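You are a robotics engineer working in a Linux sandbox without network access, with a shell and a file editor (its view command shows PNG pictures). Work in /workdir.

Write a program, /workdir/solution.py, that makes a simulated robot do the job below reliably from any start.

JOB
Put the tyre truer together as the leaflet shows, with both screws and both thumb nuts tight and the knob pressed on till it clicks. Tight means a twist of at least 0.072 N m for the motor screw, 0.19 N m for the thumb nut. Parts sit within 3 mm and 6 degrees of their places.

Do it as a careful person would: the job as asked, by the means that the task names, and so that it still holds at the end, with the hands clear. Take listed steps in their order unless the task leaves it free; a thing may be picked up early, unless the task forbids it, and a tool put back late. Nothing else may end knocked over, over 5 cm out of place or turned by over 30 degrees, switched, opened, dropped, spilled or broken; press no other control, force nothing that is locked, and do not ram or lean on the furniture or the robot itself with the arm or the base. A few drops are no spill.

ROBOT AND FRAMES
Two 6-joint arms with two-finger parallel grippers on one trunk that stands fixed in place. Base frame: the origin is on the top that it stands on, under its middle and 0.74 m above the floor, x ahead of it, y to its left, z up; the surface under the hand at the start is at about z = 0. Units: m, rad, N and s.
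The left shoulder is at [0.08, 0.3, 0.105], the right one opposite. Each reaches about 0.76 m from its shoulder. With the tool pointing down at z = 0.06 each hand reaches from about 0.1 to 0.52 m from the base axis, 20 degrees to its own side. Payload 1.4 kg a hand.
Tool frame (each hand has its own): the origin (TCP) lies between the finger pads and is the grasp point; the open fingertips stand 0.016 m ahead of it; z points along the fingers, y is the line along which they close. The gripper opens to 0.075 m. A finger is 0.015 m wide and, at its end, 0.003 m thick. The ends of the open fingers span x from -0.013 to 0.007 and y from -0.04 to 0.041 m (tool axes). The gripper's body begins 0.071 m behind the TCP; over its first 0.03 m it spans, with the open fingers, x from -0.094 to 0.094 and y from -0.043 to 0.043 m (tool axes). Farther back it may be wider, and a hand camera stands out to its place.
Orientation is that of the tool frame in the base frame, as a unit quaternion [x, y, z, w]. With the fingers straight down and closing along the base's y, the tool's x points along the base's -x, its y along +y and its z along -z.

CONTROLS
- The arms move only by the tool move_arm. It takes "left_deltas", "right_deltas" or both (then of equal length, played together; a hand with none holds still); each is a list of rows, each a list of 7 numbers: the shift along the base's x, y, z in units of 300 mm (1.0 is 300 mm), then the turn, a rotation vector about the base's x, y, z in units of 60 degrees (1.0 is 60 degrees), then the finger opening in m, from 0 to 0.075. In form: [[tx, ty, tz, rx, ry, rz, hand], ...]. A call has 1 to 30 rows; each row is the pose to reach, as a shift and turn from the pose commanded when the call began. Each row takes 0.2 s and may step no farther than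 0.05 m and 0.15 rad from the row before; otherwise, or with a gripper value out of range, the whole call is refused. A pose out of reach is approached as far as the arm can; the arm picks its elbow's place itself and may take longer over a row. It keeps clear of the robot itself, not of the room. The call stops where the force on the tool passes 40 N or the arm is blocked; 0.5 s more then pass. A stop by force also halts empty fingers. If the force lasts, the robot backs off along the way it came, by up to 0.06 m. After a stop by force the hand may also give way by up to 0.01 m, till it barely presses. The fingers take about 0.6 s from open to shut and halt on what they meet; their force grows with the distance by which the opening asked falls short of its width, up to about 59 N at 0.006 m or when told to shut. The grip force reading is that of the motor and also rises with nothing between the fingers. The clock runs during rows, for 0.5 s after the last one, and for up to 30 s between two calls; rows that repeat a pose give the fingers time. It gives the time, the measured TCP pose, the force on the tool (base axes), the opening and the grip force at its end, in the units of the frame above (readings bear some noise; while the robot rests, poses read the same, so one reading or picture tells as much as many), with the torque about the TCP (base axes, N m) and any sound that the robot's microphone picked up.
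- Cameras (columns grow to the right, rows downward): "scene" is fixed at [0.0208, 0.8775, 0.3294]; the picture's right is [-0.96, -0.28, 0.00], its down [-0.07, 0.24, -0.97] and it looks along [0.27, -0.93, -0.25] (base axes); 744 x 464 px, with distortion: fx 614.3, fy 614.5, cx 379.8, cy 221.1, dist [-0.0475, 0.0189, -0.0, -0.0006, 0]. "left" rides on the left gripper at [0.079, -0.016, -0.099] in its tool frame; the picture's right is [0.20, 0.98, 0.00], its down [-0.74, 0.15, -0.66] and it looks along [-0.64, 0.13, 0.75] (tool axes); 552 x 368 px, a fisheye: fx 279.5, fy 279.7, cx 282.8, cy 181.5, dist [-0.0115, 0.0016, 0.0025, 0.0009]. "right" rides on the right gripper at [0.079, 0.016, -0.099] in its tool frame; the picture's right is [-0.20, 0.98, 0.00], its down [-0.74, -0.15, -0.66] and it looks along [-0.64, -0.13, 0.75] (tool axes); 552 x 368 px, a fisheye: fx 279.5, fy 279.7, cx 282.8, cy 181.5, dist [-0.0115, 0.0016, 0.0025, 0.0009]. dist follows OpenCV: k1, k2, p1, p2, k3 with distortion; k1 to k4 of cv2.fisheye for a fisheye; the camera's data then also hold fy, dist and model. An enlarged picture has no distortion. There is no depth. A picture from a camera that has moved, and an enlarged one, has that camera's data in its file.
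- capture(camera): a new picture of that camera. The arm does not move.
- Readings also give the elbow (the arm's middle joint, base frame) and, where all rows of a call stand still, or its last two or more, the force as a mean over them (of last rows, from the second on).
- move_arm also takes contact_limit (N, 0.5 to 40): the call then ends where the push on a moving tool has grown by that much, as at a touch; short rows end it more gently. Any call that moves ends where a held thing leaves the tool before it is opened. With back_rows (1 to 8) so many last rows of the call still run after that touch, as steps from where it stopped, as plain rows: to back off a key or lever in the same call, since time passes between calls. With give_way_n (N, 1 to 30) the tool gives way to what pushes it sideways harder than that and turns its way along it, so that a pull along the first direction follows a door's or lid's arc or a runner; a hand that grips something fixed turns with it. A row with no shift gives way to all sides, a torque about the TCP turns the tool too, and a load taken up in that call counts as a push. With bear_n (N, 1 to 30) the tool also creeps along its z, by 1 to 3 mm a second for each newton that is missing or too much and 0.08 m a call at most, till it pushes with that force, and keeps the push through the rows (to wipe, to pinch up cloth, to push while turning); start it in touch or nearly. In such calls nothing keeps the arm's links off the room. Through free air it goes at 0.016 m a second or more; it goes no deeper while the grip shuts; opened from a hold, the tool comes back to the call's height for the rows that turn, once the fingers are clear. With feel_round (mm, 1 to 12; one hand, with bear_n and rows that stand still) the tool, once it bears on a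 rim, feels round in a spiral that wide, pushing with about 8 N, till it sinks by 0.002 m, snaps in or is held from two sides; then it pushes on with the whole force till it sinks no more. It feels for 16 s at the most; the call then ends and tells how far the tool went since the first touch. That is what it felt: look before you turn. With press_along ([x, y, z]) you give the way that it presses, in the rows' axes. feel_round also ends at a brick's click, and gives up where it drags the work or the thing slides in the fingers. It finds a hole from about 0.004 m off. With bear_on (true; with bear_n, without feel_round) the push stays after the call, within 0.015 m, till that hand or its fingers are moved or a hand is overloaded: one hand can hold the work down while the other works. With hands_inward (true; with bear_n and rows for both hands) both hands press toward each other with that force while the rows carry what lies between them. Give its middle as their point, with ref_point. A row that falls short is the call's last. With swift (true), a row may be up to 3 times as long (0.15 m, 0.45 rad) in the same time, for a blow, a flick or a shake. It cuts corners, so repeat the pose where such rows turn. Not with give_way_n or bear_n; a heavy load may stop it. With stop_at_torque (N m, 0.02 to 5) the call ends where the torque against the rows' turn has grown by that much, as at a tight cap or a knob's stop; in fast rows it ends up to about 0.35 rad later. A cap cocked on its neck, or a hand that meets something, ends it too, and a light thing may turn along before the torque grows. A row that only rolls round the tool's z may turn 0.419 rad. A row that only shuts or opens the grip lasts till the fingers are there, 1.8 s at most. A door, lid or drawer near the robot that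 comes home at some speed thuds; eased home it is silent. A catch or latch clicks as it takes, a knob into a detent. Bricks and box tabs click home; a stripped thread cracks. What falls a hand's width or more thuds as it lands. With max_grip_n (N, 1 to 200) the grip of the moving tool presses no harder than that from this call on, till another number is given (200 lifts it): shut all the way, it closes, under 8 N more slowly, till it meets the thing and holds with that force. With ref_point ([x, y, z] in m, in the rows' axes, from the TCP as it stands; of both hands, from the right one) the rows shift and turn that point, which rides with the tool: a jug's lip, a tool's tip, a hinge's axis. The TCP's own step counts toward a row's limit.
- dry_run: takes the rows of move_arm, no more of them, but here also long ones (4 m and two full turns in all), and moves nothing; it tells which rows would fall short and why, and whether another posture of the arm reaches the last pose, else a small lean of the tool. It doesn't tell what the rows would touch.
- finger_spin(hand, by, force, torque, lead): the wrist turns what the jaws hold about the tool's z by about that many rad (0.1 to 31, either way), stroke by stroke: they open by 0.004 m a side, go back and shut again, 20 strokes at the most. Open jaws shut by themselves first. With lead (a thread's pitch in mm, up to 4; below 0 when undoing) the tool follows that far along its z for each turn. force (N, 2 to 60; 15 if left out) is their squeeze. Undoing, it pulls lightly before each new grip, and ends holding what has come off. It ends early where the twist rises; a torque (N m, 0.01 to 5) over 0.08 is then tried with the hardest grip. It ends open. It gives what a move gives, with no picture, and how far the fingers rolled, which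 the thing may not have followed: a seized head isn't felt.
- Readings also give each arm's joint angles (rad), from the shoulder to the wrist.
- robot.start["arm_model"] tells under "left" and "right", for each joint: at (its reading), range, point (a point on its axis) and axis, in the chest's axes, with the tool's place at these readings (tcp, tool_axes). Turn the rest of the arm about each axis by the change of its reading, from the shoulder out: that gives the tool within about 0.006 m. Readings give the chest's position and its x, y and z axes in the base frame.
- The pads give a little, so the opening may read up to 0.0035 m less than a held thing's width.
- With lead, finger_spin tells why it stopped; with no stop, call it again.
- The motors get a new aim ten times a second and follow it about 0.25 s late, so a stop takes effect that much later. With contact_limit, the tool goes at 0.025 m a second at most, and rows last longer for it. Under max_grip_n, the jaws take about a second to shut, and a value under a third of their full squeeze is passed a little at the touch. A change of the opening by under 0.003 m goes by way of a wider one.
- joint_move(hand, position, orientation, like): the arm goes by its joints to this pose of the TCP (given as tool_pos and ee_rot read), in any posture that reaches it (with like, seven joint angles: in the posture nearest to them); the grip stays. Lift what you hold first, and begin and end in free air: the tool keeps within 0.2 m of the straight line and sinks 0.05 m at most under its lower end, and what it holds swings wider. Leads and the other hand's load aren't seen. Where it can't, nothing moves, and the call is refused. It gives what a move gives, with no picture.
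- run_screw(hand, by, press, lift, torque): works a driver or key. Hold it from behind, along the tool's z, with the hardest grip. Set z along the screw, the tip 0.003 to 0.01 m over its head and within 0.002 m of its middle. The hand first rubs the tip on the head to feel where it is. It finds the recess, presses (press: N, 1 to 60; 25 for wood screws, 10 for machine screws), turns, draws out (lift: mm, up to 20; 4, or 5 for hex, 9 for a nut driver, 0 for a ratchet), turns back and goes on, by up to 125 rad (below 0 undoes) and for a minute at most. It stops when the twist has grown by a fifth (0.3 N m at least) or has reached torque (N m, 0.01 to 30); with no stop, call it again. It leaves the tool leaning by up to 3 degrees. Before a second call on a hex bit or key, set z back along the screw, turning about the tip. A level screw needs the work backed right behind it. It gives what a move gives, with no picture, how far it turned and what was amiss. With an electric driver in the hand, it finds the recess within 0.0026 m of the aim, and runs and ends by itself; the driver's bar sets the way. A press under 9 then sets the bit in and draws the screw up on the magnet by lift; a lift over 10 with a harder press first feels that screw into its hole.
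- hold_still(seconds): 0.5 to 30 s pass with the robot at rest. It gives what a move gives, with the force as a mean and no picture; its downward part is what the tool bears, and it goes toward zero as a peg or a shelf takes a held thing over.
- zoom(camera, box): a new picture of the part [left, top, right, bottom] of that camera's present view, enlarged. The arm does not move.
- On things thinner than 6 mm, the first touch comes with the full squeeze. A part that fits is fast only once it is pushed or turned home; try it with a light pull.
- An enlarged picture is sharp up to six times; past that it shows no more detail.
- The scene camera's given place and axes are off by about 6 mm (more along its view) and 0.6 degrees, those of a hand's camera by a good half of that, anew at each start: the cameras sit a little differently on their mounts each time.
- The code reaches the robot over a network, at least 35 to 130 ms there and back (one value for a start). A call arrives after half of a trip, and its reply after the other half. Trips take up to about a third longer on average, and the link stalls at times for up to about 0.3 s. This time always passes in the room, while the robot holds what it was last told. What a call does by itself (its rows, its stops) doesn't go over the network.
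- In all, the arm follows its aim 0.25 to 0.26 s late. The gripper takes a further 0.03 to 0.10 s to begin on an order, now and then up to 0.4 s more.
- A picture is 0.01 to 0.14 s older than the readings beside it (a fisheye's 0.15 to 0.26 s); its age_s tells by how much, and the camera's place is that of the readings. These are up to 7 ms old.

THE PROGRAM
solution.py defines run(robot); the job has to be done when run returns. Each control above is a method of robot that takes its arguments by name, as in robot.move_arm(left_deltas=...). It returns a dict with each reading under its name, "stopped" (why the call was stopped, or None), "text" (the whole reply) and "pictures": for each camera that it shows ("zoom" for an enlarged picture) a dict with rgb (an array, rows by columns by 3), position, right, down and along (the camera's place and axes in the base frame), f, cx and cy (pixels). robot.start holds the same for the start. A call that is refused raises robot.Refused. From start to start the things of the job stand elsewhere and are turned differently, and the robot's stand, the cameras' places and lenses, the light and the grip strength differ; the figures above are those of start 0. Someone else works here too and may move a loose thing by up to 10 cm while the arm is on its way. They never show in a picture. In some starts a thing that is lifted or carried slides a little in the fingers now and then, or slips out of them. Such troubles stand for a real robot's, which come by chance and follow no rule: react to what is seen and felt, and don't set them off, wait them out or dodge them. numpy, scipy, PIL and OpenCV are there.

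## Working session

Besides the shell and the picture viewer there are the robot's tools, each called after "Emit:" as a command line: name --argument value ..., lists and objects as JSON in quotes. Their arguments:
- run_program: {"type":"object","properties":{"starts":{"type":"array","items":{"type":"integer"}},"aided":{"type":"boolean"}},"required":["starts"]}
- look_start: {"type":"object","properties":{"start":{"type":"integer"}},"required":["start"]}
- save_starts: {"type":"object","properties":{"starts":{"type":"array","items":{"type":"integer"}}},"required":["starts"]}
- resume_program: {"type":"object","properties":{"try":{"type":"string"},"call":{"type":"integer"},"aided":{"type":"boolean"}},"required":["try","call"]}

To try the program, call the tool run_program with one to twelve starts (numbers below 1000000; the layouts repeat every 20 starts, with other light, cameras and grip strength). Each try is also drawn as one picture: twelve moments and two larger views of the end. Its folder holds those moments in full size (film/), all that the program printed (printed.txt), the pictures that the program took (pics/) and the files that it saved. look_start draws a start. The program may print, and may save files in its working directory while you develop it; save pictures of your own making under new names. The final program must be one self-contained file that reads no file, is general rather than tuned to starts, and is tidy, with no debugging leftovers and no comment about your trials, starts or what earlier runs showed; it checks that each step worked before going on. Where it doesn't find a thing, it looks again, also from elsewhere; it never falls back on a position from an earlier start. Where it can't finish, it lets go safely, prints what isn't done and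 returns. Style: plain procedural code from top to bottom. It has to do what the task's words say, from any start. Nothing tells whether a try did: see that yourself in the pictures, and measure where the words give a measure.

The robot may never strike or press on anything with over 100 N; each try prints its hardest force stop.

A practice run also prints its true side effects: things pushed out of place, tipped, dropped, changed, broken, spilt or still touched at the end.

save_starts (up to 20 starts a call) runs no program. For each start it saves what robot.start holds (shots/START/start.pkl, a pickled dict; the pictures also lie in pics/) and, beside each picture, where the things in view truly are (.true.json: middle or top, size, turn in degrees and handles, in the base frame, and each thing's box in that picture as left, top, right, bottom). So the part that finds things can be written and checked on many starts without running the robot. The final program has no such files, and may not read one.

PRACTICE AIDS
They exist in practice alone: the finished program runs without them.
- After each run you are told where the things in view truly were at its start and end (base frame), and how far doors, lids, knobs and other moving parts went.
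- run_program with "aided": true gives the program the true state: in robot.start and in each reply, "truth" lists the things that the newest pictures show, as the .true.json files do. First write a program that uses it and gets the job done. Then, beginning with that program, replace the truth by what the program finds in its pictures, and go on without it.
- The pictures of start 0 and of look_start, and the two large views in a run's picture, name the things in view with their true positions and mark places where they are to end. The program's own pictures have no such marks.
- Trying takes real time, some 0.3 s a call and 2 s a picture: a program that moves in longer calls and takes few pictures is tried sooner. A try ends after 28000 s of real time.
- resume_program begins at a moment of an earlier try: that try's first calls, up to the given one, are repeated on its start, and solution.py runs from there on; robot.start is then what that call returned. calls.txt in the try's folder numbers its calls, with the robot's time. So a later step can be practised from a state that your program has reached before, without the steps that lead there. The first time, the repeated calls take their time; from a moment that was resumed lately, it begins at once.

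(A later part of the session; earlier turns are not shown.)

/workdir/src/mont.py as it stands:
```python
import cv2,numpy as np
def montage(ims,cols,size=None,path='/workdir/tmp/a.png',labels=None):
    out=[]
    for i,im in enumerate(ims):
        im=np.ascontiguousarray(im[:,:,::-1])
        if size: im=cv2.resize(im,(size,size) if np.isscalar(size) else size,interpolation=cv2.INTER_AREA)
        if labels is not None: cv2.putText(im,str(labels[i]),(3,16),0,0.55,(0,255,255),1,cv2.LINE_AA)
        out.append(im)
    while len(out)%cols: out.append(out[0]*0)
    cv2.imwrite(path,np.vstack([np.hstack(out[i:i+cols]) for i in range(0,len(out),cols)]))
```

```bash
cd /workdir && cat runs/032_start6/printed.txt | tail -30; for s in 2 7 8 9; do echo == $s; grep  "strokes\|stroke \|CUT\|TROUBLE" runs/032_start$s/log.txt | cut -c1-180 | tail -24; done
```

```text
== 2
462 CUT stopped in row 8 (right hand): the held thing left the tool; the commanded pose is now the measured one {} aim [ 0.67  0.51 -0.37 -0.27  0.2   0.91] read [ 0.2  -0.46  0.65
462 TROUBLE the clamp slipped out of the fingers
659 strokes left 195.0 lean 0.1 yaw 67.55
688   stroke 0 height 7.54 twist [0.06 0.18 0.08] F [ 2.6 -2.7  2.8] gap 23.2 30.1 t 431.6
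709   stroke 1 height 7.23 twist [-0.04  0.1   0.07] F [-0.4  0.9  1.3] gap 22.3 30.1 t 447.6
732   stroke 2 height 6.66 twist [0.06 0.17 0.06] F [ 2.5 -2.6  1.7] gap 23.6 30.9 t 462.6
754   stroke 3 height 6.0 twist [0.04 0.04 0.05] F [ 2.4 -3.3  2.4] gap 23.8 30.4 t 478.0
779   stroke 4 height 5.54 twist [-0.1  -0.12  0.03] F [ 3.  -3.3  2.2] gap 22.5 30.0 t 493.6
800   stroke 5 height 5.32 twist [-0.07 -0.01  0.06] F [-0.3  0.   1.1] gap 23.6 29.6 t 508.4
822   stroke 6 height 4.99 twist [0.09 0.1  0.05] F [-2.2  3.5 -0.5] gap 23.9 30.6 t 523.2
845   stroke 7 height 4.41 twist [0.08 0.17 0.07] F [ 3.1 -3.7  3.5] gap 22.3 30.3 t 538.3
867   stroke 8 height 3.81 twist [0.11 0.29 0.02] F [ 8.4 -7.9  4.2] gap 23.6 30.5 t 553.7
886   stroke 9 height 3.58 twist [-0.17 -0.03  0.09] F [ 2.5 -2.2  2.8] gap 23.8 30.4 t 569.1
909   stroke 10 height 3.3 twist [0.11 0.27 0.02] F [ 8.6 -8.1  5.8] gap 22.5 30.5 t 585.0
928 CUT stopped in row 14 (left hand): the torque grew by the amount asked; the commanded pose is now the measured one {} aim [-0.82  0.67 -0.54 -0.16 -0.08 -1.36] read [-0.73  0.7
928   stroke 11 height 2.98 twist [ 0.04  0.02 -0.05] F [ 0.2 -0.1  0.1] gap 22.5 30.8 t 599.1
954   stroke 12 height 2.3 twist [-0.13 -0.02  0.27] F [ 1.9 -2.5  1.7] gap 23.9 33.8 t 614.1
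979   stroke 13 height 2.3 twist [-0.09  0.01  0.31] F [-1.4  0.6  0.3] gap 23.9 31.6 t 631.6
998   stroke 14 height 2.63 twist [-0.15  0.    0.24] F [-1.8  3.1 -0.1] gap 22.3 30.1 t 645.0
1015   stroke 15 height 2.14 twist [0.15 0.09 0.27] F [ 1.1 -0.8  0.8] gap 22.5 29.8 t 655.5
1031   stroke 16 height 2.38 twist [0.3  0.16 0.22] F [ 2.1 -2.5  0.9] gap 22.5 29.0 t 665.3
1048   stroke 17 height 2.63 twist [ 0.02 -0.07  0.18] F [-2.1  2.2  0.3] gap 22.3 29.0 t 675.8
1063   stroke 18 height 2.72 twist [0.09 0.14 0.09] F [ 1.2 -0.4  1.4] gap 22.5 29.4 t 686.1
1069 TROUBLE the nut did not get tight
== 7
817   stroke 5 height 5.58 twist [0.21 0.23 0.06] F [ 6.5 -6.6  4.4] gap 24.0 28.7 t 534.7
842   stroke 6 height 5.2 twist [0.06 0.12 0.05] F [ 3.3 -3.2  2.6] gap 22.6 27.8 t 550.6
866   stroke 7 height 4.51 twist [0.04 0.21 0.04] F [ 2.6 -2.9  2.2] gap 23.5 27.4 t 565.9
888   stroke 8 height 4.37 twist [0.16 0.23 0.07] F [ 3.5 -2.9  0.9] gap 24.0 29.1 t 581.1
909   stroke 9 height 3.81 twist [-0.13 -0.01  0.01] F [ 2.2 -1.9  1.4] gap 22.6 25.9 t 596.1
930   stroke 10 height 3.55 twist [-0.13 -0.09  0.05] F [ 1.9 -1.4  1.3] gap 23.5 27.5 t 611.2
947 CUT stopped in row 21 (left hand): the held thing left the tool; the commanded pose is now the measured one {} aim [-0.81  0.48 -0.23 -0.33  0.03 -1.28] read [-0.73  0.64 -0.51
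947   stroke 11 height 3.15 twist [ 0.02 -0.05 -0.03] F [ 4.6 -4.8  2.6] gap 0.0 45.3 t 626.9
961 CUT stopped in row 15 (left hand): the held thing left the tool; the commanded pose is now the measured one {} aim [-0.81  0.48 -0.24 -0.32  0.04 -1.28] read [-0.65  0.65 -0.52
961   stroke 12 height 2.9 twist [-0.02  0.03 -0.06] F [-3.8  2.2 -0.9] gap 0.0 44.8 t 637.9
976 CUT stopped in row 19 (left hand): the held thing left the tool; the commanded pose is now the measured one {} aim [-0.81  0.48 -0.24 -0.32  0.04 -1.28] read [-0.7   0.66 -0.54
976   stroke 13 height 2.66 twist [-0.05  0.03 -0.09] F [ 5.7 -3.4  2.5] gap 0.0 5.2 t 648.4
990 CUT stopped in row 15 (left hand): the held thing left the tool; the commanded pose is now the measured one {} aim [-0.81  0.49 -0.25 -0.31  0.04 -1.28] read [-0.66  0.66 -0.53
990   stroke 14 height 2.83 twist [-0.05  0.02 -0.06] F [-5.2  4.5 -2.8] gap 0.0 38.2 t 659.5
1004 CUT stopped in row 18 (left hand): the held thing left the tool; the commanded pose is now the measured one {} aim [-0.81  0.49 -0.24 -0.32  0.04 -1.27] read [-0.69  0.66 -0.5
1004   stroke 15 height 2.72 twist [ 0.04 -0.11  0.01] F [ 1.4 -3.2  0.2] gap 0.0 0.1 t 670.3
1018 CUT stopped in row 13 (left hand): the held thing left the tool; the commanded pose is now the measured one {} aim [-0.81  0.49 -0.24 -0.32  0.04 -1.27] read [-0.61  0.62 -0.4
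1018   stroke 16 height 2.46 twist [-0.07 -0.03 -0.05] F [-0.8  0.9  0.3] gap 0.0 0.3 t 680.4
1044 CUT stopped in row 29 (left hand): the held thing left the tool; the commanded pose is now the measured one {} aim [-0.81  0.48 -0.23 -0.32  0.04 -1.27] read [-0.84  0.48 -0.2
1044   stroke 17 height 2.89 twist [0.04 0.   0.03] F [ 0.3 -1.4  0. ] gap 0.0 0.0 t 697.8
1075   stroke 18 height 2.64 twist [-0.2   0.04  0.31] F [ 2.3 -1.3  3.9] gap 24.0 30.1 t 722.7
1094   stroke 19 height 2.74 twist [ 0.1   0.18 -0.03] F [ 5.6 -5.   2.6] gap 22.4 28.7 t 739.4
1110   stroke 20 height 2.54 twist [0.07 0.01 0.16] F [-1.4  2.7  0.1] gap 21.9 27.7 t 749.8
1115 TROUBLE the nut did not get tight
== 8
322 TROUBLE the spindle is not where it was
647 strokes left 195.0 lean 0.0 yaw 75.25
677   stroke 0 height 7.51 twist [-0.04 -0.08  0.03] F [ 1.9 -0.8  2.7] gap 22.6 27.3 t 460.0
699   stroke 1 height 7.1 twist [0.05 0.24 0.02] F [ 3.  -2.8  2. ] gap 23.7 25.6 t 475.3
723   stroke 2 height 6.51 twist [0.02 0.11 0.07] F [ 2.7 -1.9  1.3] gap 23.8 26.7 t 490.6
747   stroke 3 height 6.1 twist [-0.2  -0.09  0.08] F [ 3.5 -2.8  1.9] gap 22.6 26.0 t 506.0
773   stroke 4 height 5.65 twist [0.08 0.23 0.09] F [ 3.6 -1.7  2.5] gap 23.4 25.4 t 521.2
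796   stroke 5 height 5.52 twist [0.09 0.11 0.08] F [ 1.7 -2.5  2.7] gap 23.8 26.3 t 536.7
819   stroke 6 height 4.88 twist [0.08 0.1  0.08] F [ 5.2 -3.9  3.7] gap 22.6 25.9 t 552.1
843   stroke 7 height 4.7 twist [-0.02 -0.07  0.03] F [ 2.6 -1.4  0.7] gap 23.4 26.4 t 567.7
866   stroke 8 height 4.2 twist [-0.13  0.    0.06] F [ 2.3 -0.8  1.6] gap 24.0 27.7 t 583.1
886   stroke 9 height 3.5 twist [0.06 0.09 0.07] F [ 1.9 -2.   2.7] gap 22.6 26.6 t 598.7
906   stroke 10 height 3.0 twist [0.14 0.35 0.04] F [ 7.2 -6.8  5.8] gap 22.6 27.2 t 614.5
926 CUT stopped in row 20 (left hand): the held thing left the tool; the commanded pose is now the measured one {} aim [-0.77  0.52 -0.29 -0.27 -0.06 -1.3 ] read [-0.67  0.68 -0.55
926   stroke 11 height 2.84 twist [ 0.04 -0.06 -0.03] F [ 4.5 -3.4  2.1] gap 0.0 39.4 t 629.9
960   stroke 12 height 2.64 twist [-0.11 -0.19  0.41] F [ 1.9 -2.1  4.3] gap 23.7 34.1 t 654.8
984   stroke 13 height 2.41 twist [ 0.01 -0.02  0.06] F [-2.8  2.7 -0.1] gap 23.0 26.6 t 672.3
1002   stroke 14 height 2.42 twist [ 0.07 -0.01  0.14] F [-0.4  1.4 -0.5] gap 22.1 27.2 t 683.3
1019   stroke 15 height 2.99 twist [0.08 0.01 0.11] F [1.4 0.1 0.1] gap 22.1 25.5 t 694.3
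1037   stroke 16 height 2.68 twist [ 0.   -0.01  0.1 ] F [-2.9  3.1 -0.7] gap 23.4 25.3 t 705.1
1051   stroke 17 height 2.35 twist [0.   0.04 0.11] F [0.6 1.6 1.4] gap 22.2 27.3 t 715.7
1065   stroke 18 height 2.64 twist [0.14 0.03 0.16] F [-2.9  1.8  0.2] gap 23.7 31.8 t 725.8
1071 TROUBLE the nut did not get tight
== 9
721   stroke 5 height 5.34 twist [-0.15  0.08  0.07] F [2.7 3.1 2.7] gap 23.7 29.3 t 442.4
750   stroke 6 height 5.17 twist [0.1  0.   0.06] F [2.5 2.5 1.2] gap 22.7 28.2 t 458.0
776   stroke 7 height 4.31 twist [ 0.05 -0.07  0.04] F [2.  1.8 2.7] gap 23.5 28.0 t 473.0
803   stroke 8 height 3.96 twist [0.08 0.   0.08] F [-2.4 -0.9  0.1] gap 23.9 29.0 t 488.1
828   stroke 9 height 3.57 twist [ 0.05 -0.13  0.05] F [1.8 1.8 2.5] gap 22.5 26.6 t 503.2
852   stroke 10 height 3.42 twist [ 0.09 -0.1   0.05] F [2.1 1.2 1.7] gap 23.3 28.5 t 518.5
878   stroke 11 height 2.92 twist [ 0.04 -0.13  0.3 ] F [ 2.4 -0.7  2.6] gap 22.7 31.1 t 537.0
895   stroke 12 height 2.57 twist [0.01 0.09 0.21] F [-1.1 -2.2 -0.3] gap 23.5 29.5 t 550.6
909   stroke 13 height 2.47 twist [-0.05 -0.05  0.14] F [-0.5  1.2  0.6] gap 22.3 27.7 t 561.2
923 CUT stopped in row 14 (right hand): the held thing left the tool; the commanded pose is now the measured one {} aim [ 0.81  0.52 -0.29 -0.23  0.    0.52] read [ 0.82  0.52 -0.2
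923   stroke 14 height 2.66 twist [ 0.16  0.   -0.03] F [-2.1 -0.8 -0.3] gap 0.0 44.6 t 571.9
945 CUT stopped in row 14 (right hand): the held thing left the tool; the commanded pose is now the measured one {} aim [ 0.82  0.53 -0.29 -0.24  0.01  0.51] read [ 0.83  0.52 -0.3
945   stroke 15 height 2.58 twist [0.06 0.   0.03] F [-7.1 -6.9 -3.6] gap 0.0 1.3 t 590.8
966 CUT stopped in row 14 (right hand): the held thing left the tool; the commanded pose is now the measured one {} aim [ 0.82  0.53 -0.3  -0.23  0.01  0.51] read [ 0.83  0.52 -0.2
966   stroke 16 height 2.56 twist [0.07 0.04 0.  ] F [-2.9 -3.  -0.5] gap 0.0 1.8 t 607.5
979 CUT stopped in row 12 (right hand): the held thing left the tool; the commanded pose is now the measured one {} aim [ 0.82  0.53 -0.29 -0.23  0.01  0.52] read [ 0.86  0.47 -0.2
979   stroke 17 height 2.35 twist [ 0.04  0.03 -0.07] F [3.1 3.6 0.5] gap 0.0 45.8 t 617.0
992 CUT stopped in row 10 (right hand): the held thing left the tool; the commanded pose is now the measured one {} aim [ 0.81  0.53 -0.29 -0.24  0.01  0.53] read [ 0.87  0.45 -0.1
992   stroke 18 height 1.92 twist [ 0.03 -0.01 -0.07] F [2.2 3.7 0.9] gap 0.0 27.1 t 625.2
1006 CUT stopped in row 14 (right hand): the held thing left the tool; the commanded pose is now the measured one {} aim [ 0.81  0.53 -0.3  -0.23  0.01  0.52] read [ 0.82  0.52 -0.
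1006   stroke 19 height 2.03 twist [ 0.06  0.   -0.03] F [-4.5 -4.1 -2.6] gap 0.2 0.0 t 633.9
1025 CUT stopped in row 14 (right hand): the held thing left the tool; the commanded pose is now the measured one {} aim [ 0.81  0.53 -0.29 -0.23  0.01  0.53] read [ 0.82  0.52 -0.
1025   stroke 20 height 2.11 twist [ 0.05 -0.02 -0.05] F [-1.2 -0.8 -1.4] gap 0.0 0.0 t 644.5
1030 TROUBLE the nut did not get tight
```

```bash
cd /workdir && for s in 0 1 3 4; do echo == $s; grep  "strokes\|stroke \|CUT\|TROUBLE\|CHECK" runs/031_start$s/log.txt | cut -c1-150 | tail -50; done; sed -n 1,60p runs/032_start6/log.txt | cut -c1-160
```

```text
== 0
110 CHECKPOINT survey call 59 t 80.8 pic 22 cpu 9.77
169 CHECKPOINT step1 call 91 t 115.1 pic 30 cpu 11.57
233 CHECKPOINT step2 call 130 t 155.8 pic 39 cpu 14.04
291 strokes left 180.0 lean 0.1 yaw 82.47
317   stroke 0 height 6.38 twist [0.08 0.   0.06] F [ 3.2 -1.9  2.3] gap 7.7 58.7 t 215.0
341   stroke 1 height 6.11 twist [ 0.2  -0.01  0.06] F [ 3.5 -3.5  2.1] gap 7.7 58.9 t 229.7
366   stroke 2 height 5.58 twist [ 0.04 -0.08  0.07] F [ 1.9 -1.7  1. ] gap 7.7 59.3 t 244.2
391   stroke 3 height 5.05 twist [ 0.15 -0.01  0.04] F [ 1.   0.2 -0.4] gap 7.7 58.9 t 259.0
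414   stroke 4 height 4.9 twist [0.02 0.03 0.06] F [ 2.6 -1.2  1.4] gap 7.7 59.3 t 273.8
436   stroke 5 height 4.43 twist [0.09 0.05 0.08] F [ 6.5 -5.7  2. ] gap 7.7 59.0 t 288.7
456   stroke 6 height 4.07 twist [-0.13 -0.08  0.06] F [-1.3  1.1  1.3] gap 7.7 59.3 t 303.2
482   stroke 7 height 3.55 twist [-0.19 -0.11  0.01] F [-10.3   6.9   0. ] gap 7.7 58.8 t 320.8
509   stroke 8 height 3.21 twist [0.1  0.15 0.05] F [ 7.6 -5.1  3.1] gap 7.7 59.0 t 335.5
536   stroke 9 height 2.8 twist [0.09 0.15 0.07] F [ 9.2 -5.3  4. ] gap 7.7 58.8 t 350.3
561   stroke 10 height 2.36 twist [0.08 0.21 0.07] F [10.1 -5.6  3.4] gap 7.7 59.4 t 365.0
591   stroke 11 height 1.97 twist [-0.03 -0.04  0.04] F [ 2.1 -0.8  2.3] gap 7.7 58.8 t 379.8
614   stroke 12 height 1.47 twist [-0.14 -0.12  0.19] F [ 2.4 -0.4  3.1] gap 7.2 59.2 t 394.3
637   stroke 13 height 1.27 twist [-0.09 -0.07  0.2 ] F [2.  0.5 2.7] gap 7.2 59.3 t 409.1
660   stroke 14 height 1.25 twist [-0.07 -0.06  0.15] F [ 4.6 -0.1  3.7] gap 7.4 59.3 t 423.8
681   stroke 15 height 1.25 twist [ 0.03 -0.23  0.18] F [ 2.1 -1.7  2.2] gap 7.2 58.2 t 438.4
703   stroke 16 height 1.21 twist [-0.12 -0.19  0.19] F [ 3.  -1.5  4.2] gap 7.2 58.9 t 453.1
733   stroke 17 height 1.25 twist [-0.03 -0.18  0.12] F [2.8 0.  3.3] gap 7.4 58.7 t 467.8
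772   stroke 18 height 1.14 twist [-0.08 -0.09  0.13] F [-4.6  4.4  1.4] gap 7.4 58.2 t 482.6
812   stroke 19 height 1.11 twist [0.13 0.06 0.19] F [ 9.9 -5.3  4.8] gap 7.4 59.0 t 497.4
849   stroke 20 height 1.2 twist [ 0.08 -0.05  0.09] F [ 4.1 -4.3  4.5] gap 7.4 58.9 t 512.1
885   stroke 21 height 1.14 twist [-0.01 -0.11  0.13] F [ 3.1 -1.5  4.9] gap 7.4 59.0 t 527.2
917   stroke 22 height 1.05 twist [ 0.05 -0.17  0.14] F [ 2.7 -2.2  4.1] gap 7.4 59.2 t 541.9
953   stroke 23 height 1.09 twist [ 0.01 -0.17  0.18] F [0.6 0.2 0.6] gap 7.4 59.7 t 556.9
986   stroke 24 height 0.99 twist [-0.1  -0.1   0.18] F [ 1.8 -1.3  7.2] gap 7.4 58.6 t 572.4
990 CHECKPOINT step3 call 299 t 574.6 pic 73 cpu 23.87
1055 strokes left 165.0 lean 0.18 yaw 45.03
1078   stroke 0 height 5.52 twist [0.05 0.01 0.06] F [ 5.9 -5.5  0.9] gap 7.7 59.0 t 629.2
1092   stroke 1 height 5.07 twist [-0.03  0.08  0.07] F [ 2.6 -2.7  1.4] gap 7.7 59.0 t 642.9
1109   stroke 2 height 4.76 twist [0.01 0.18 0.06] F [ 9.5 -6.8  4.2] gap 7.7 58.7 t 659.8
1125   stroke 3 height 4.44 twist [-0.07 -0.07  0.06] F [-3.2  0.4  0.9] gap 7.7 59.4 t 673.5
1142   stroke 4 height 4.03 twist [0.01 0.04 0.07] F [ 1.4 -1.   0.3] gap 7.7 59.0 t 687.6
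1158   stroke 5 height 3.74 twist [-0.11 -0.09  0.07] F [-3.1  2.1  0.7] gap 7.7 59.1 t 701.3
1172   stroke 6 height 3.37 twist [ 0.02 -0.1   0.05] F [-8.1  3.9 -0.1] gap 7.7 58.7 t 715.4
1190   stroke 7 height 2.86 twist [-0.12  0.02  0.06] F [ 6.3 -4.6  3. ] gap 7.7 58.7 t 729.2
1209   stroke 8 height 2.51 twist [-0.05  0.    0.06] F [ 2.1 -3.4  2.5] gap 7.7 59.0 t 743.5
1226   stroke 9 height 2.22 twist [-0.06  0.08  0.04] F [-1.6  0.9  1.8] gap 7.7 58.6 t 757.4
1246   stroke 10 height 1.77 twist [-0.05  0.13  0.03] F [ 9.1 -7.1  4.1] gap 7.7 58.6 t 771.4
1267   stroke 11 height 1.37 twist [-0.07 -0.07  0.03] F [ 4.4 -3.1  2.3] gap 7.7 58.9 t 785.1
1286   stroke 12 height 1.04 twist [-0.09 -0.01  0.06] F [ 2.2 -1.7  3.6] gap 7.4 59.5 t 798.9
1306   stroke 13 height 0.51 twist [-0.14 -0.01  0.17] F [-3.4  2.6  1.5] gap 7.2 58.9 t 812.7
1328   stroke 14 height 0.52 twist [ 0.05 -0.09  0.24] F [-2.5 -0.6  1.2] gap 7.2 58.8 t 826.6
1334 CHECKPOINT step4 call 413 t 829.1 pic 96 cpu 30.4
1406 CHECKPOINT step5 call 456 t 886.1 pic 106 cpu 33.41
== 1
111 CHECKPOINT survey call 59 t 79.1 pic 22 cpu 8.75
170 CHECKPOINT step1 call 91 t 112.8 pic 30 cpu 10.61
277 CHECKPOINT step2 call 150 t 191.1 pic 42 cpu 14.38
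339 strokes right 165.0 lean 0.1 yaw 82.45
366   stroke 0 height 6.2 twist [-0.13  0.04  0.03] F [2.7 1.  2.1] gap 7.5 54.6 t 261.1
387   stroke 1 height 5.69 twist [-0.04  0.01  0.09] F [3.3 0.5 1.7] gap 7.8 54.6 t 275.0
411   stroke 2 height 5.38 twist [-0.04 -0.02  0.07] F [1.9 0.2 2.7] gap 7.8 54.5 t 288.7
432   stroke 3 height 5.02 twist [ 0.01 -0.11  0.06] F [1.8 1.5 2.3] gap 7.8 54.8 t 302.6
451   stroke 4 height 4.74 twist [-0.01  0.04  0.04] F [ 2.5 -0.2  1.2] gap 7.8 55.2 t 316.5
471   stroke 5 height 4.44 twist [-0.03 -0.04  0.07] F [ 2.7 -0.5  2.3] gap 7.8 55.0 t 330.4
493   stroke 6 height 4.02 twist [-0.03 -0.02  0.11] F [1.3 0.3 1.3] gap 7.8 55.4 t 344.3
514   stroke 7 height 3.71 twist [-0.11  0.06  0.06] F [7.5 2.7 2.3] gap 7.8 54.7 t 358.2
538   stroke 8 height 3.35 twist [-0.04 -0.07  0.07] F [0.8 1.5 1.1] gap 7.5 54.3 t 372.3
558   stroke 9 height 2.93 twist [ 0.09 -0.04  0.05] F [ 0.3 -1.4  0.9] gap 7.8 55.3 t 386.1
581   stroke 10 height 2.57 twist [ 0.2  -0.04  0.03] F [ 2.2 -1.   1.8] gap 7.8 54.9 t 400.0
606   stroke 11 height 2.19 twist [ 0.05 -0.06  0.06] F [-4.  -2.9 -0.1] gap 7.5 55.1 t 413.6
629   stroke 12 height 1.89 twist [0.12 0.01 0.04] F [4.1 0.  3.6] gap 7.5 55.6 t 428.4
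651   stroke 13 height 1.57 twist [ 0.04 -0.08  0.14] F [1.8 0.4 3.8] gap 7.5 54.9 t 442.9
670   stroke 14 height 1.27 twist [-0.1   0.05  0.24] F [7.5 3.5 2.8] gap 7.5 55.3 t 456.9
690   stroke 15 height 1.27 twist [0.05 0.03 0.29] F [ 0.4 -2.   3.9] gap 7.2 54.8 t 471.8
710   stroke 16 height 1.29 twist [ 0.04 -0.05  0.25] F [1.7 0.4 3.5] gap 7.2 55.0 t 485.7
745   stroke 17 height 1.2 twist [-0.1  -0.12  0.21] F [3.  0.7 4.7] gap 7.2 54.9 t 500.0
782   stroke 18 height 1.21 twist [-0.09 -0.14  0.24] F [1.8 0.4 3.6] gap 7.2 54.4 t 514.3
817   stroke 19 height 1.27 twist [-0.03 -0.09  0.25] F [2.3 0.2 4.4] gap 7.2 55.3 t 528.6
852   stroke 20 height 1.21 twist [-0.18 -0.09  0.18] F [1.4 0.4 5.1] gap 7.2 55.2 t 543.2
884   stroke 21 height 1.2 twist [-0.08 -0.16  0.12] F [-3.6 -1.3  1.3] gap 7.5 54.8 t 557.9
914   stroke 22 height 1.24 twist [-0.13 -0.04  0.13] F [1.2 1.3 5.3] gap 7.2 55.1 t 571.8
944   stroke 23 height 1.29 twist [ 0.05 -0.03  0.16] F [1.9 0.3 5.2] gap 7.2 55.2 t 586.5
977   stroke 24 height 1.09 twist [-0.02  0.01  0.24] F [2.4 0.  5.8] gap 7.2 54.7 t 600.8
1013   stroke 25 height 1.16 twist [-0.14 -0.11  0.17] F [2.7 2.1 4.8] gap 7.5 55.3 t 617.8
1016 CHECKPOINT step3 call 322 t 620.7 pic 76 cpu 23.71
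== 3
110 CHECKPOINT survey call 59 t 78.9 pic 22 cpu 9.27
178 CHECKPOINT step1 call 98 t 119.3 pic 32 cpu 11.47
250 CHECKPOINT step2 call 140 t 169.2 pic 42 cpu 14.31
314 strokes right 165.0 lean 0.1 yaw 82.27
345   stroke 0 height 6.16 twist [-0.09  0.05  0.06] F [3.  1.6 1.3] gap 7.7 58.7 t 240.4
366   stroke 1 height 5.71 twist [-0.09  0.05  0.05] F [7.6 6.  2.8] gap 7.7 58.8 t 254.1
388   stroke 2 height 5.42 twist [ 0.11 -0.04  0.04] F [-0.3 -0.8 -0.5] gap 7.7 58.8 t 267.9
409   stroke 3 height 5.1 twist [ 0.03 -0.1   0.04] F [2.5 1.6 0.7] gap 7.7 59.1 t 281.8
428   stroke 4 height 4.73 twist [0.   0.01 0.02] F [3.4 0.5 0.3] gap 7.7 59.1 t 295.4
446   stroke 5 height 4.34 twist [-0.22  0.21  0.06] F [9.7 8.  1.2] gap 7.7 59.5 t 309.3
465   stroke 6 height 4.14 twist [-0.07  0.04  0.05] F [4.9 2.  2.3] gap 7.7 59.2 t 322.9
485   stroke 7 height 3.72 twist [-0.23  0.    0.02] F [7.9 5.1 4. ] gap 7.7 58.8 t 336.8
507   stroke 8 height 3.3 twist [-0.12  0.06  0.09] F [4.6 2.3 3.6] gap 7.7 59.0 t 350.7
528   stroke 9 height 3.06 twist [-0.03 -0.08  0.06] F [1.4 0.3 1.1] gap 7.7 59.2 t 364.5
548   stroke 10 height 2.62 twist [ 0.03 -0.03  0.04] F [1.8 1.3 1.2] gap 7.7 59.0 t 378.2
569   stroke 11 height 2.27 twist [-0.26  0.07  0.04] F [-6.7 -3.5  0.4] gap 7.7 58.8 t 392.1
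592   stroke 12 height 1.84 twist [ 0.1  -0.04  0.05] F [3.3 1.4 2. ] gap 7.4 58.9 t 405.9
615   stroke 13 height 1.56 twist [ 0.08 -0.12  0.24] F [-1.8 -1.5  2.2] gap 7.4 59.1 t 419.7
635   stroke 14 height 1.17 twist [ 0.01 -0.09  0.2 ] F [-1.  -1.6  0.1] gap 7.4 59.0 t 433.4
654   stroke 15 height 1.29 twist [-0.16 -0.11  0.18] F [2.7 1.2 2.9] gap 7.4 59.0 t 447.3
672   stroke 16 height 1.25 twist [ 0.08 -0.09  0.23] F [-4.6 -5.4 -0.2] gap 7.4 59.0 t 461.1
691   stroke 17 height 1.24 twist [ 0.09 -0.05  0.2 ] F [2.5 1.  3.1] gap 7.4 58.3 t 474.7
710   stroke 18 height 1.32 twist [-0.16 -0.07  0.17] F [1.6 1.1 3.5] gap 7.4 58.8 t 488.6
740   stroke 19 height 1.32 twist [ 0.06 -0.02  0.25] F [3.4 0.1 3.3] gap 7.4 58.8 t 502.5
775   stroke 20 height 1.23 twist [-0.1   0.05  0.28] F [8.9 4.4 3.3] gap 7.4 59.0 t 516.3
809   stroke 21 height 1.15 twist [-0.02 -0.08  0.28] F [1.7 0.4 4.1] gap 7.4 59.2 t 530.0
840   stroke 22 height 1.28 twist [-0.02 -0.12  0.24] F [-7.4 -5.7 -0.5] gap 7.4 58.8 t 543.8
867   stroke 23 height 1.15 twist [0.02 0.12 0.31] F [2.5 0.5 3.1] gap 7.4 59.2 t 557.5
897   stroke 24 height 1.2 twist [ 0.04 -0.07  0.27] F [3.5 1.9 3.8] gap 7.4 58.9 t 571.4
902 CHECKPOINT step3 call 308 t 573.8 pic 76 cpu 23.45
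966 strokes right 187.5 lean 0.1 yaw 97.71
1000   stroke 0 height 5.89 twist [-0.05  0.2   0.05] F [8.8 4.6 2.4] gap 7.7 58.4 t 634.8
1023   stroke 1 height 5.4 twist [ 0.02 -0.03  0.03] F [2.2 1.  1.3] gap 7.7 59.0 t 649.8
1048   stroke 2 height 5.03 twist [-0.01 -0.07  0.04] F [3.5 1.3 0.7] gap 7.7 59.2 t 664.8
1072   stroke 3 height 4.59 twist [-0.05  0.02  0.06] F [2.9 1.7 1.4] gap 7.7 59.0 t 679.9
1091   stroke 4 height 4.28 twist [0.1  0.02 0.05] F [-6.5 -4.  -0.5] gap 7.7 58.9 t 694.9
1108   stroke 5 height 3.73 twist [ 0.02 -0.06  0.01] F [0.9 0.8 0.9] gap 7.7 58.6 t 709.8
1127   stroke 6 height 3.29 twist [-0.08  0.01 -0.05] F [-4.9 -2.2 -0.1] gap 7.7 58.7 t 724.7
1148   stroke 7 height 2.93 twist [-0.19  0.28  0.05] F [9.4 5.6 2.3] gap 7.7 58.8 t 739.9
1168   stroke 8 height 2.45 twist [-0.15  0.19  0.04] F [8.9 4.7 3.3] gap 7.7 59.2 t 754.7
1197   stroke 9 height 2.05 twist [-0.02  0.03  0.06] F [3.4 1.9 3. ] gap 7.7 26.7 t 774.2
1222   stroke 10 height 1.54 twist [ 0.02 -0.05  0.08] F [ 0.2 -1.3  2.2] gap 7.7 59.2 t 789.2
1245   stroke 11 height 1.04 twist [-0.05 -0.12  0.18] F [1.9 0.8 1.5] gap 7.4 59.2 t 804.3
1269   stroke 12 height 0.86 twist [-0.17 -0.08  0.24] F [3.1 2.2 2.6] gap 7.4 59.1 t 819.3
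1271 CHECKPOINT step4 call 412 t 821.7 pic 98 cpu 29.3
1329 CHECKPOINT step5 call 450 t 861.9 pic 107 cpu 31.9
== 4
112 CHECKPOINT survey call 59 t 81.2 pic 22 cpu 9.84
189 CHECKPOINT step1 call 102 t 131.8 pic 33 cpu 12.31
289 CHECKPOINT step2 call 160 t 205.2 pic 46 cpu 16.23
348 strokes right 172.5 lean 0.1 yaw 82.45
374   stroke 0 height 6.12 twist [-0.2   0.05  0.07] F [2.4 0.8 2.2] gap 7.7 55.2 t 260.5
395   stroke 1 height 5.75 twist [-0.02  0.    0.08] F [2.2 0.4 1.1] gap 7.7 54.7 t 274.7
414   stroke 2 height 5.35 twist [ 0.02 -0.02  0.04] F [3.2 0.8 1.1] gap 7.7 54.9 t 288.8
434   stroke 3 height 5.14 twist [-0.01  0.06  0.04] F [2.7 1.1 2.3] gap 7.7 55.2 t 302.8
452   stroke 4 height 4.7 twist [-0.05 -0.07  0.06] F [-2.4 -1.3  1.5] gap 7.7 55.3 t 316.9
472   stroke 5 height 4.31 twist [ 0.02 -0.02  0.03] F [1.2 0.8 0. ] gap 7.7 54.8 t 331.1
492   stroke 6 height 3.95 twist [ 0.03 -0.03  0.03] F [ 1.2 -1.5 -0.1] gap 7.7 55.1 t 345.4
513   stroke 7 height 3.52 twist [-0.18 -0.05  0.04] F [0.1 0.3 2.2] gap 7.7 55.2 t 359.4
536   stroke 8 height 3.11 twist [-0.1   0.06  0.09] F [ 1.  -0.6  2. ] gap 7.7 55.1 t 373.7
560   stroke 9 height 2.81 twist [-0.01 -0.08  0.03] F [ 0.7 -0.3  2.1] gap 7.7 55.2 t 387.9
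583   stroke 10 height 2.31 twist [-0.12  0.    0.1 ] F [ 1.8 -0.2  2.5] gap 7.7 54.6 t 401.9
610   stroke 11 height 2.02 twist [0.01 0.01 0.09] F [-0.7 -1.7  1.4] gap 7.7 54.8 t 416.1
633   stroke 12 height 1.69 twist [0.07 0.02 0.18] F [ 1.7 -1.1  2.8] gap 7.4 55.4 t 430.4
653   stroke 13 height 1.28 twist [ 0.1  -0.08  0.11] F [ 2.2 -0.2  3.6] gap 7.4 54.3 t 444.4
674   stroke 14 height 1.3 twist [-0.03 -0.03  0.14] F [3.1 0.1 3.1] gap 7.4 54.9 t 458.7
695   stroke 15 height 1.18 twist [-0.03  0.06  0.12] F [2.  1.4 4.3] gap 7.0 55.2 t 473.1
720   stroke 16 height 1.22 twist [ 0.03 -0.06  0.18] F [1.5 0.5 4.6] gap 7.4 54.6 t 487.3
754   stroke 17 height 1.27 twist [-0.01 -0.1   0.16] F [1.8 1.3 4. ] gap 7.4 54.6 t 501.3
788   stroke 18 height 1.31 twist [ 0.01 -0.04  0.19] F [1.8 0.  3.2] gap 7.4 55.0 t 515.6
825   stroke 19 height 1.24 twist [-0.11 -0.03  0.21] F [1.9 1.2 3.4] gap 7.4 54.5 t 530.0
859   stroke 20 height 1.24 twist [0.05 0.14 0.2 ] F [ 2.3 -0.6  4.5] gap 7.4 55.2 t 544.1
889   stroke 21 height 1.19 twist [0.08 0.06 0.26] F [ 0.2 -1.1  4. ] gap 7.4 55.1 t 558.3
919   stroke 22 height 1.28 twist [0.03 0.05 0.26] F [-2.3 -2.1  2.4] gap 7.4 54.8 t 572.5
948   stroke 23 height 1.26 twist [-0.11 -0.07  0.27] F [1.3 0.  5.3] gap 7.4 55.0 t 586.8
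979   stroke 24 height 1.16 twist [ 0.01 -0.04  0.29] F [ 0.3 -0.7  4.6] gap 7.4 55.5 t 601.0
1010   stroke 25 height 1.22 twist [-0.08  0.04  0.28] F [-5.4 -2.6  2.5] gap 7.4 55.3 t 615.7
1043   stroke 26 height 1.16 twist [-0.1   0.01  0.3 ] F [-1.8 -2.   3.5] gap 7.4 55.0 t 629.9
1075   stroke 27 height 1.06 twist [-0.08  0.05  0.22] F [-0.5 -0.7  5. ] gap 7.4 55.2 t 644.2
1078 CHECKPOINT step3 call 341 t 646.5 pic 83 cpu 26.06
1132 strokes right 195.0 lean 0.1 yaw 97.47
1156   stroke 0 height 5.99 twist [-0.02  0.06  0.02] F [ 2.7 -0.7  3.6] gap 7.7 55.1 t 709.5
1177   stroke 1 height 5.48 twist [ 0.01 -0.09  0.09] F [ 1.5 -0.3  1.8] gap 7.7 54.8 t 725.3
1196   stroke 2 height 5.09 twist [-0.03  0.02  0.07] F [2.1 0.9 2.4] gap 7.7 55.0 t 740.9
1217   stroke 3 height 4.67 twist [-0.05 -0.04  0.02] F [ 1.5 -0.1 -0.4] gap 7.7 55.0 t 756.1
1237   stroke 4 height 4.28 twist [0.01 0.   0.05] F [ 2.8 -0.4  0.9] gap 7.7 55.0 t 771.6
1259   stroke 5 height 3.86 twist [-0.09 -0.05  0.04] F [ 2.5 -0.3  1.6] gap 7.7 55.4 t 786.8
1280   stroke 6 height 3.4 twist [-0.15  0.04  0.05] F [-4.2 -1.7  0.4] gap 7.7 55.2 t 802.2
1303   stroke 7 height 3.02 twist [-0.1   0.08  0.08] F [ 3.3 -0.4  3.5] gap 7.7 54.8 t 817.5
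1331   stroke 8 height 2.55 twist [ 0.03 -0.03  0.1 ] F [1.7 1.2 1.3] gap 7.7 55.4 t 832.9
1358   stroke 9 height 2.07 twist [-0.02  0.06  0.07] F [4.1 0.8 3. ] gap 7.7 54.8 t 848.1
1384   stroke 10 height 1.62 twist [ 0.   -0.06  0.07] F [3.1 0.4 1.8] gap 7.7 54.4 t 863.6
1409   stroke 11 height 1.19 twist [-0.03 -0.06  0.1 ] F [3.8 1.3 3.3] gap 7.4 54.8 t 879.1
1433   stroke 12 height 0.95 twist [ 0.71 -0.62  0.79] F [-4.3  0.4  3.3] gap 6.7 54.9 t 894.9
5   travel left z 0.16 to [330. 240. 170.] t 4.9
10   travel left z 0.17 to [440. 260. 170.] t 7.1
15   travel left z 0.17 to [370. 350. 170.] t 10.0
19   travel left z 0.17 to [360. 460. 170.] t 11.7
25   travel left z 0.17 to [250. 400. 170.] t 14.1
34   travel left z 0.17 to [280. 260. 170.] t 22.8
38   travel left z 0.17 to [240. 240. 170.] t 24.7
43   travel left z 0.17 to [240. 120. 170.] t 27.1
48   travel left z 0.17 to [220.  20. 170.] t 29.4
53   travel left z 0.17 to [340.  20. 170.] t 32.3
60   travel left z 0.17 to [420.  80. 170.] t 35.1
62 tips [[-1.62  3.39  5.84]
 [-1.8   3.49  5.83]
 [-1.79  3.48  5.89]
 [-1.83  3.5   6.01]]
64   travel left z 0.17 to [250. 420. 170.] t 38.4
67   travel right z 0.16 to [ 330. -240.  170.] t 40.4
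73   travel right z 0.17 to [ 440. -260.  170.] t 42.6
77   travel right z 0.17 to [ 370. -350.  170.] t 45.5
82   travel right z 0.17 to [ 360. -460.  170.] t 47.2
88   travel right z 0.17 to [ 250. -400.  170.] t 49.6
99   travel right z 0.17 to [ 280. -260.  170.] t 58.2
102   travel right z 0.17 to [ 240. -240.  170.] t 60.1
110   travel right z 0.17 to [ 240. -120.  170.] t 62.6
115   travel right z 0.17 to [220. -20. 170.] t 64.7
121   travel right z 0.17 to [340. -20. 170.] t 67.6
127   travel right z 0.17 to [420. -80. 170.] t 70.3
129 tips [[0.17 0.95 2.43]
 [0.14 0.92 2.29]
 [0.17 0.91 1.93]
 [0.08 0.89 2.32]]
132   travel right z 0.17 to [ 250. -420.  170.] t 73.7
132 slip [0. 0. 0.]
133 found bed 0.56 [375.39 -26.8    6.  ]
134 found motor 0.75 (array([374.41, 115.05,   6.  ]), 170, 0)
134 found block 0.81 (array([ 454.01, -341.28,    6.  ]), 27, 0)
135 found spindle 0.77 (array([ 351.52, -232.88,    5.33]), -71, 1)
136 found clamp 0.85 (array([ 238.27, -262.73,    6.  ]), -119, 0)
136 found knob 0.89 (array([200.56, 132.92,   4.36]), 0, 22)
137 found nut 0.84 (array([ 493.34, -212.99,    6.  ]), 0, 0)
137 found nut 0.83 (array([ 399.32, -437.72,    6.  ]), 0, 0)
138 found screw 0.85 (array([482.94, 161.12,   6.  ]), 0, 0)
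138 found screw 0.83 (array([262.33,  45.04,   6.  ]), 0, 0)
144 CHECKPOINT survey call 59 t 80.8 pic 22 cpu 10.09
145 PLAN knob left 0 0.3 0.6 stage False t 80.8
149   travel left z 0.08 to [192.56 132.92  44.31] t 85.8
153     look knob [-0.33 -0.01 -0.13 -2.3  -5.06 -0.  ] 0.85 True
157     line up [ 0.9   0.93 -1.07  0.26 -0.49  4.42]
164     look knob [-0.07 -0.02  0.01  1.1   1.59  0.  ] 0.85 True
164     at grasp [-0.07  0.24 -0.13  1.67  0.84  1.28]
168   gripped knob 20.7 53.9
171       in hand [ 0.05  0.18  0.01 -2.05  1.18  0.  ] 0.83
186   travel left z 0.1 to [414.28  30.16  85.04] t 102.9
190       in hand [ 0.12 -0.02 -0.1  -0.63  2.46  0.  ] 0.82
190 bed share 0.38
190       bed [ 3.11 -0.09  1.99] 0.58
197     line up [-0.6  -1.75  0.05 -2.74  3.58 -8.77]
203     line up [-0.37 -0.33 -0.29  0.99  1.12  2.04]
206       in hand [ 0.16 -0.01 -0.19 -0.04  2.59 -0.  ] 0.85
206 bed share 0.5
```

```bash
cd /workdir && grep -n -B12 -A6 "blocked" runs/032_start5/log.txt | cut -c1-330; tail -8 runs/032_start5/calls.txt | cut -c1-300; grep -n "travel right" runs/032_start5/log.txt | head -14
```

```text
106-334   travel left z 0.17 to [360. 460. 170.] t 170.6
107-337   travel left z 0.17 to [250. 400. 170.] t 172.6
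108-344   travel left z 0.17 to [280. 260. 170.] t 181.3
109-347   travel left z 0.17 to [240. 240. 170.] t 183.1
110-350   travel left z 0.17 to [240. 120. 170.] t 185.2
111-353   travel left z 0.17 to [220.  20. 170.] t 187.3
112-356   travel left z 0.17 to [340.  20. 170.] t 190.1
113-358   travel left z 0.17 to [420.  80. 170.] t 192.6
114-362   travel left z 0.17 to [250. 420. 170.] t 195.8
115-363   travel right z 0.17 to [ 330. -240.  170.] t 198.2
116-366   travel right z 0.17 to [ 440. -260.  170.] t 200.1
117-369   travel right z 0.17 to [ 370. -350.  170.] t 202.9
118:372 CUT stopped in row 5 (right hand): the arm was blocked; the commanded pose is now the measured one {} aim [-0.57  0.35 -0.34 -0.07  0.01 -0.76] read [-0.53  0.34 -0.33 -0.06  0.   -0.8 ]
119-372   travel right z 0.17 to [ 360. -460.  170.] t 204.6
120-372 Traceback (most recent call last):
121-  File "solution.py", line 1693, in do_steps
122-    fit(kind, at)
123-    ~~~^^^^^^^^^^
124-  File "solution.py", line 1655, in fit
160 195.8 s move_arm
161 198.2 s move_arm
162 198.3 s zoom
163 200.1 s move_arm
164 200.1 s zoom
165 202.9 s move_arm
166 203.0 s zoom
167 204.6 s move_arm
17:67   travel right z 0.16 to [ 330. -240.  170.] t 39.5
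18:73   travel right z 0.17 to [ 440. -260.  170.] t 41.6
19:78   travel right z 0.17 to [ 370. -350.  170.] t 44.4
20:82   travel right z 0.17 to [ 360. -460.  170.] t 46.2
21:88   travel right z 0.17 to [ 250. -400.  170.] t 48.4
22:100   travel right z 0.17 to [ 280. -260.  170.] t 57.0
23:105   travel right z 0.17 to [ 240. -240.  170.] t 58.9
24:111   travel right z 0.17 to [ 240. -120.  170.] t 61.0
25:117   travel right z 0.17 to [220. -20. 170.] t 63.0
26:121   travel right z 0.17 to [340. -20. 170.] t 65.9
27:128   travel right z 0.17 to [420. -80. 170.] t 68.7
32:133   travel right z 0.17 to [ 250. -420.  170.] t 71.8
115:363   travel right z 0.17 to [ 330. -240.  170.] t 198.2
116:366   travel right z 0.17 to [ 440. -260.  170.] t 200.1
```

```bash
cd /workdir && cat tmp/pl.py; cat tmp/det.py; cat tmp/sv.py; ls data/sv | head -50
```

```text
from sv import *
def info(h,T): 
    a=angles_for(h,T);return f'l{np.degrees(np.arccos(-T[2,2])):.0f}y{np.degrees(heading(T@pose(FLIP))):.0f}'
for n in eval(sys.argv[1]):
    s=pickle.load(open(f'/workdir/data/sv/state{n}.pkl','rb'));arms.update(s['arms']);mat.update(s['mat'])
    if n in(4,8,13):mat['errors']*=0
    world.update(pickle.load(open(f'/workdir/data/sv/world{n}.pkl','rb')))
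    sc=[p for p in world['loose'] if p['kind']=='screw']
    if len(sc)>2:world['loose']=[p for p in world['loose'] if p is not sc[2]]
    if n==4:[p for p in world['loose'] if p['kind']=='block'][0]['pose']=pose(rz(0.5),[0.43,-0.47,0.006])
    t0=time.time();line=f'{n:2d} bed {world["bed"][:2,3]*1e3}'
    for kind,at in STEPS:
        part=[p for p in world['loose'] if p['kind']==kind][0];seat=world['bed']@at;line+=f'\n   {kind}'
        for k in range(3):
            r=plan(part,seat)
            if r is None: line+=f' NONE at {part["pose"][:3,3]}';break
            h,i,take,put,S=r
            line+=f' [{h[0]}{i} {take[0]:.1f} {info(h,part["pose"]@take[1])} -> {put[0]:.1f} {info(h,(seat if S is None else S)@put[1])}]'
            if S is None:break
            part['pose']=S
        world['loose']=[p for p in world['loose'] if p is not part]
        if kind in STROKE:
            r=plan_strokes(kind,seat,obstacles(scene()));line+=f' stroke {r[0]} {info(r[0],seat@r[1])} {np.degrees(r[2]):.0f}' if r else ' NO STROKE'
        world['fitted'].append((kind,at))
    print(line.replace('\n  ',' |' ) if len(sys.argv)>2 else line,f'{time.time()-t0:.0f}s',flush=True)
from sv import *
ims=[];lab=[]
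for n in eval(sys.argv[1]):
    L=load(n);tr,b,_=truth(n);low=np.array([0.07,-0.56]);high=np.array([b[0]+0.17,0.5]);line=f'{n:2d}';t0=time.time()
    for kind in ['bed','motor','block','spindle','clamp','knob','nut','nut','screw','screw','screw']:
        DBG.clear();O,s=find(kind,L,low,high,scene())
        if O is None: line+=f' | {kind} -';continue
        c=[(norm((T-O)[:2,3]),T,t) for k,T,t in tr if k==kind];d,T,t=min(c,key=lambda x:x[0]) if c else (9,O,0)
        dy=np.degrees((heading(O)-heading(T)+np.pi)%(2*np.pi)-np.pi) if kind in('bed','motor','block','clamp','spindle') else 0
        if kind=='spindle':dy=(dy+90)%180-90
        sc=max(DBG,key=lambda x:x[1]+x[2])
        bad=d>0.003 or abs(dy)>3 or abs(np.degrees(tilt(O))-t)>4
        line+=f' | {kind[:3]} {sc[1]:.2f} {sc[2]:.2f}'+(f' !{d*1e3:.0f} {dy:.0f} t{np.degrees(tilt(O)):.0f}/{t}' if bad else '')
        if (bad and s>0.25) or 0.25<s<0.6:
            for p in best_views(L,O[:3,3],1): ims.append(crop(p,apply(O,span(MODEL[kind]).mean(0)),np.ptp(span(MODEL[kind]),axis=0).max()*0.7+0.005,[(MODEL[kind],O)],200));lab.append(f'{n} {kind} {s:.2f}')
        if kind=='bed':world['bed']=O
        else:world['loose'].append(dict(kind=kind,pose=O))
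    print(line,f'{time.time()-t0:.0f}s',flush=True)
    pickle.dump(dict(world),open(f'/workdir/data/sv/world{n}.pkl','wb'))
if ims:montage(ims,8,labels=lab,path=sys.argv[2])
import sys;sys.path.insert(0,'/workdir');sys.path.insert(0,'/workdir/src')
from lib import *
import lib,pickle,json,time
from mont import montage
np.set_printoptions(precision=2, suppress=True, linewidth=200)
def load(n):
    L=pickle.load(open(f'/workdir/data/sv/{n}.pkl','rb'));s=pickle.load(open(f'/workdir/data/sv/state{n}.pkl','rb'))
    arms.update(s['arms']);mat.update(s['mat'])
    for h in SIDE:
        d=np.median([t[0] for t in arms[h]['tips']],0);arms[h]['mount']=shifted(arms[h]['mount'],-d)
    F=finger_solids(OPEN)
    for p in L:
        p['fingers']=F
    world.update(board=pose(p=[*board_centre(L),MAT_Z]),bed=None,fitted=[],loose=[])
    return L
NAMES = {'truer motor': 'motor', 'wheel spindle': 'spindle', 'spindle clamp': 'clamp', 'abrasive block': 'block', 'motor screw': 'screw', 'thumb nut': 'nut', 'speed knob': 'knob', 'truer bed': 'bed','stubby screwdriver':'driver'}
def truth(n):
    T=json.load(open(f'/workdir/shots/{n}/pics/000_scene.true.json'))['things']
    b=np.array([t for t in T if t['name']=='truer work board'][0]['centre'][:2])
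    sh=world['board'][:2,3]-b
    out=[]
    for t in T:
        if t['name'] in NAMES:
            k=NAMES[t['name']];R=rz(np.radians(t['yaw']+(90 if k=='bed' else 0)));c=np.array(t['centre'][:2]+[t['foot_top_z'][0]])+np.r_[sh,0]
            out.append((k,pose(R,c+R@{'motor':[0.0046,0.0188,0],'block':[0,-0.002,0]}.get(k,[0,0,0])),t['tilt']))
    return out,b+sh,sh
PAL=np.array([(0,140,60),(200,160,110),(230,230,230),(40,40,40),(140,130,0),(255,255,0),(255,120,0),(220,0,0),(255,0,255),(0,0,160)],np.uint8)
def crop(p,c,r,fits=(),size=300):
    q=apply(inv(p['T']),c);uv=project(p,q);s=size/(2*r*p['f']/q[2]);o=uv-size/2/s
    im=cv2.warpAffine(p['rgb'],np.array([[s,0,-s*o[0]],[0,s,-s*o[1]]],float),(size,size),flags=cv2.INTER_CUBIC)
    for m,O in fits:
        P,_=seen_edges(p,m,O,(),r/25)
        for u in (project(p,apply(inv(p['T'])@O,P))-o)*s:cv2.circle(im,(int(u[0]),int(u[1])),1,(0,255,255),-1)
    return im
0.pkl
1.pkl
10.pkl
11.pkl
12.pkl
13.pkl
14.pkl
15.pkl
16.pkl
17.pkl
18.pkl
19.pkl
2.pkl
3.pkl
4.pkl
5.pkl
6.pkl
7.pkl
8.pkl
9.pkl
state0.pkl
state1.pkl
state10.pkl
state11.pkl
state12.pkl
state13.pkl
state14.pkl
state15.pkl
state16.pkl
state17.pkl
state18.pkl
state19.pkl
state2.pkl
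state3.pkl
state4.pkl
state5.pkl
state6.pkl
state7.pkl
state8.pkl
state9.pkl
world0.pkl
world1.pkl
world10.pkl
world11.pkl
world12.pkl
world13.pkl
world14.pkl
world15.pkl
world16.pkl
world17.pkl
```

```bash
cd /workdir && sed -n 85,106p runs/032_start5/log.txt | cut -c1-200; ls runs/032_start5/film runs/032_start5/pics | tail -30
```

```text
285     line up [ 0.55 -0.64  1.7  -3.25 -1.33  3.72]
290     line up [-1.07  0.21 -2.75  0.67  1.98 -0.64]
292       in hand [-0.07  0.06 -0.1  -0.82 -3.59 -0.69] 0.84
292       bed [0.05 0.02 0.09] 0.76
299       in hand [-0.12  0.08 -0.06 -1.04 -3.26 -1.43] 0.83
299       bed [-0.15  0.2  -1.29] 0.75
299     try 0 [ 0.08  0.15 -6.67 -1.68 -0.13  2.18] F [ 0.2  0.  -1.1]
304       in hand [ -0.33   0.12  -0.26  -0.77 -10.26  -2.37] 0.81
304       bed [-0.04 -0.08  0.88] 0.78
304     pushed 0.0 0.48 F [1.3 1.  0.4]
310       bed [ 0.    0.01 -1.4 ] 0.67
311     over seat [-0.17  0.26 -0.69 -1.13  2.31  0.65] 0.85
311 CHECKPOINT step2 call 130 t 151.3 pic 39 cpu 14.28
311 PLAN spindle left 0 0.0 0.1 stage False t 151.3
315   travel left z 0.11 to [157.32  42.63  58.23] t 155.3
319     look spindle [   7.08   -2.04    0.36  -70.07 -231.77    0.19] 0.69 True
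319 TROUBLE the spindle lies otherwise than planned for
322   travel left z 0.08 to [250. 420. 170.] t 161.4
325   travel left z 0.17 to [330. 240. 170.] t 164.0
328   travel left z 0.17 to [440. 260. 170.] t 166.1
332   travel left z 0.17 to [370. 350. 170.] t 168.9
334   travel left z 0.17 to [360. 460. 170.] t 170.6
156_zoom.json
156_zoom.png
161_zoom.json
161_zoom.png
163_zoom.json
163_zoom.png
165_zoom.json
165_zoom.png
168_zoom.json
168_zoom.png
170_zoom.json
170_zoom.png
174_zoom.json
174_zoom.png
176_zoom.json
176_zoom.png
178_zoom.json
178_zoom.png
180_zoom.json
180_zoom.png
182_zoom.json
182_zoom.png
185_zoom.json
185_zoom.png
188_zoom.json
188_zoom.png
190_zoom.json
190_zoom.png
193_zoom.json
193_zoom.png
```

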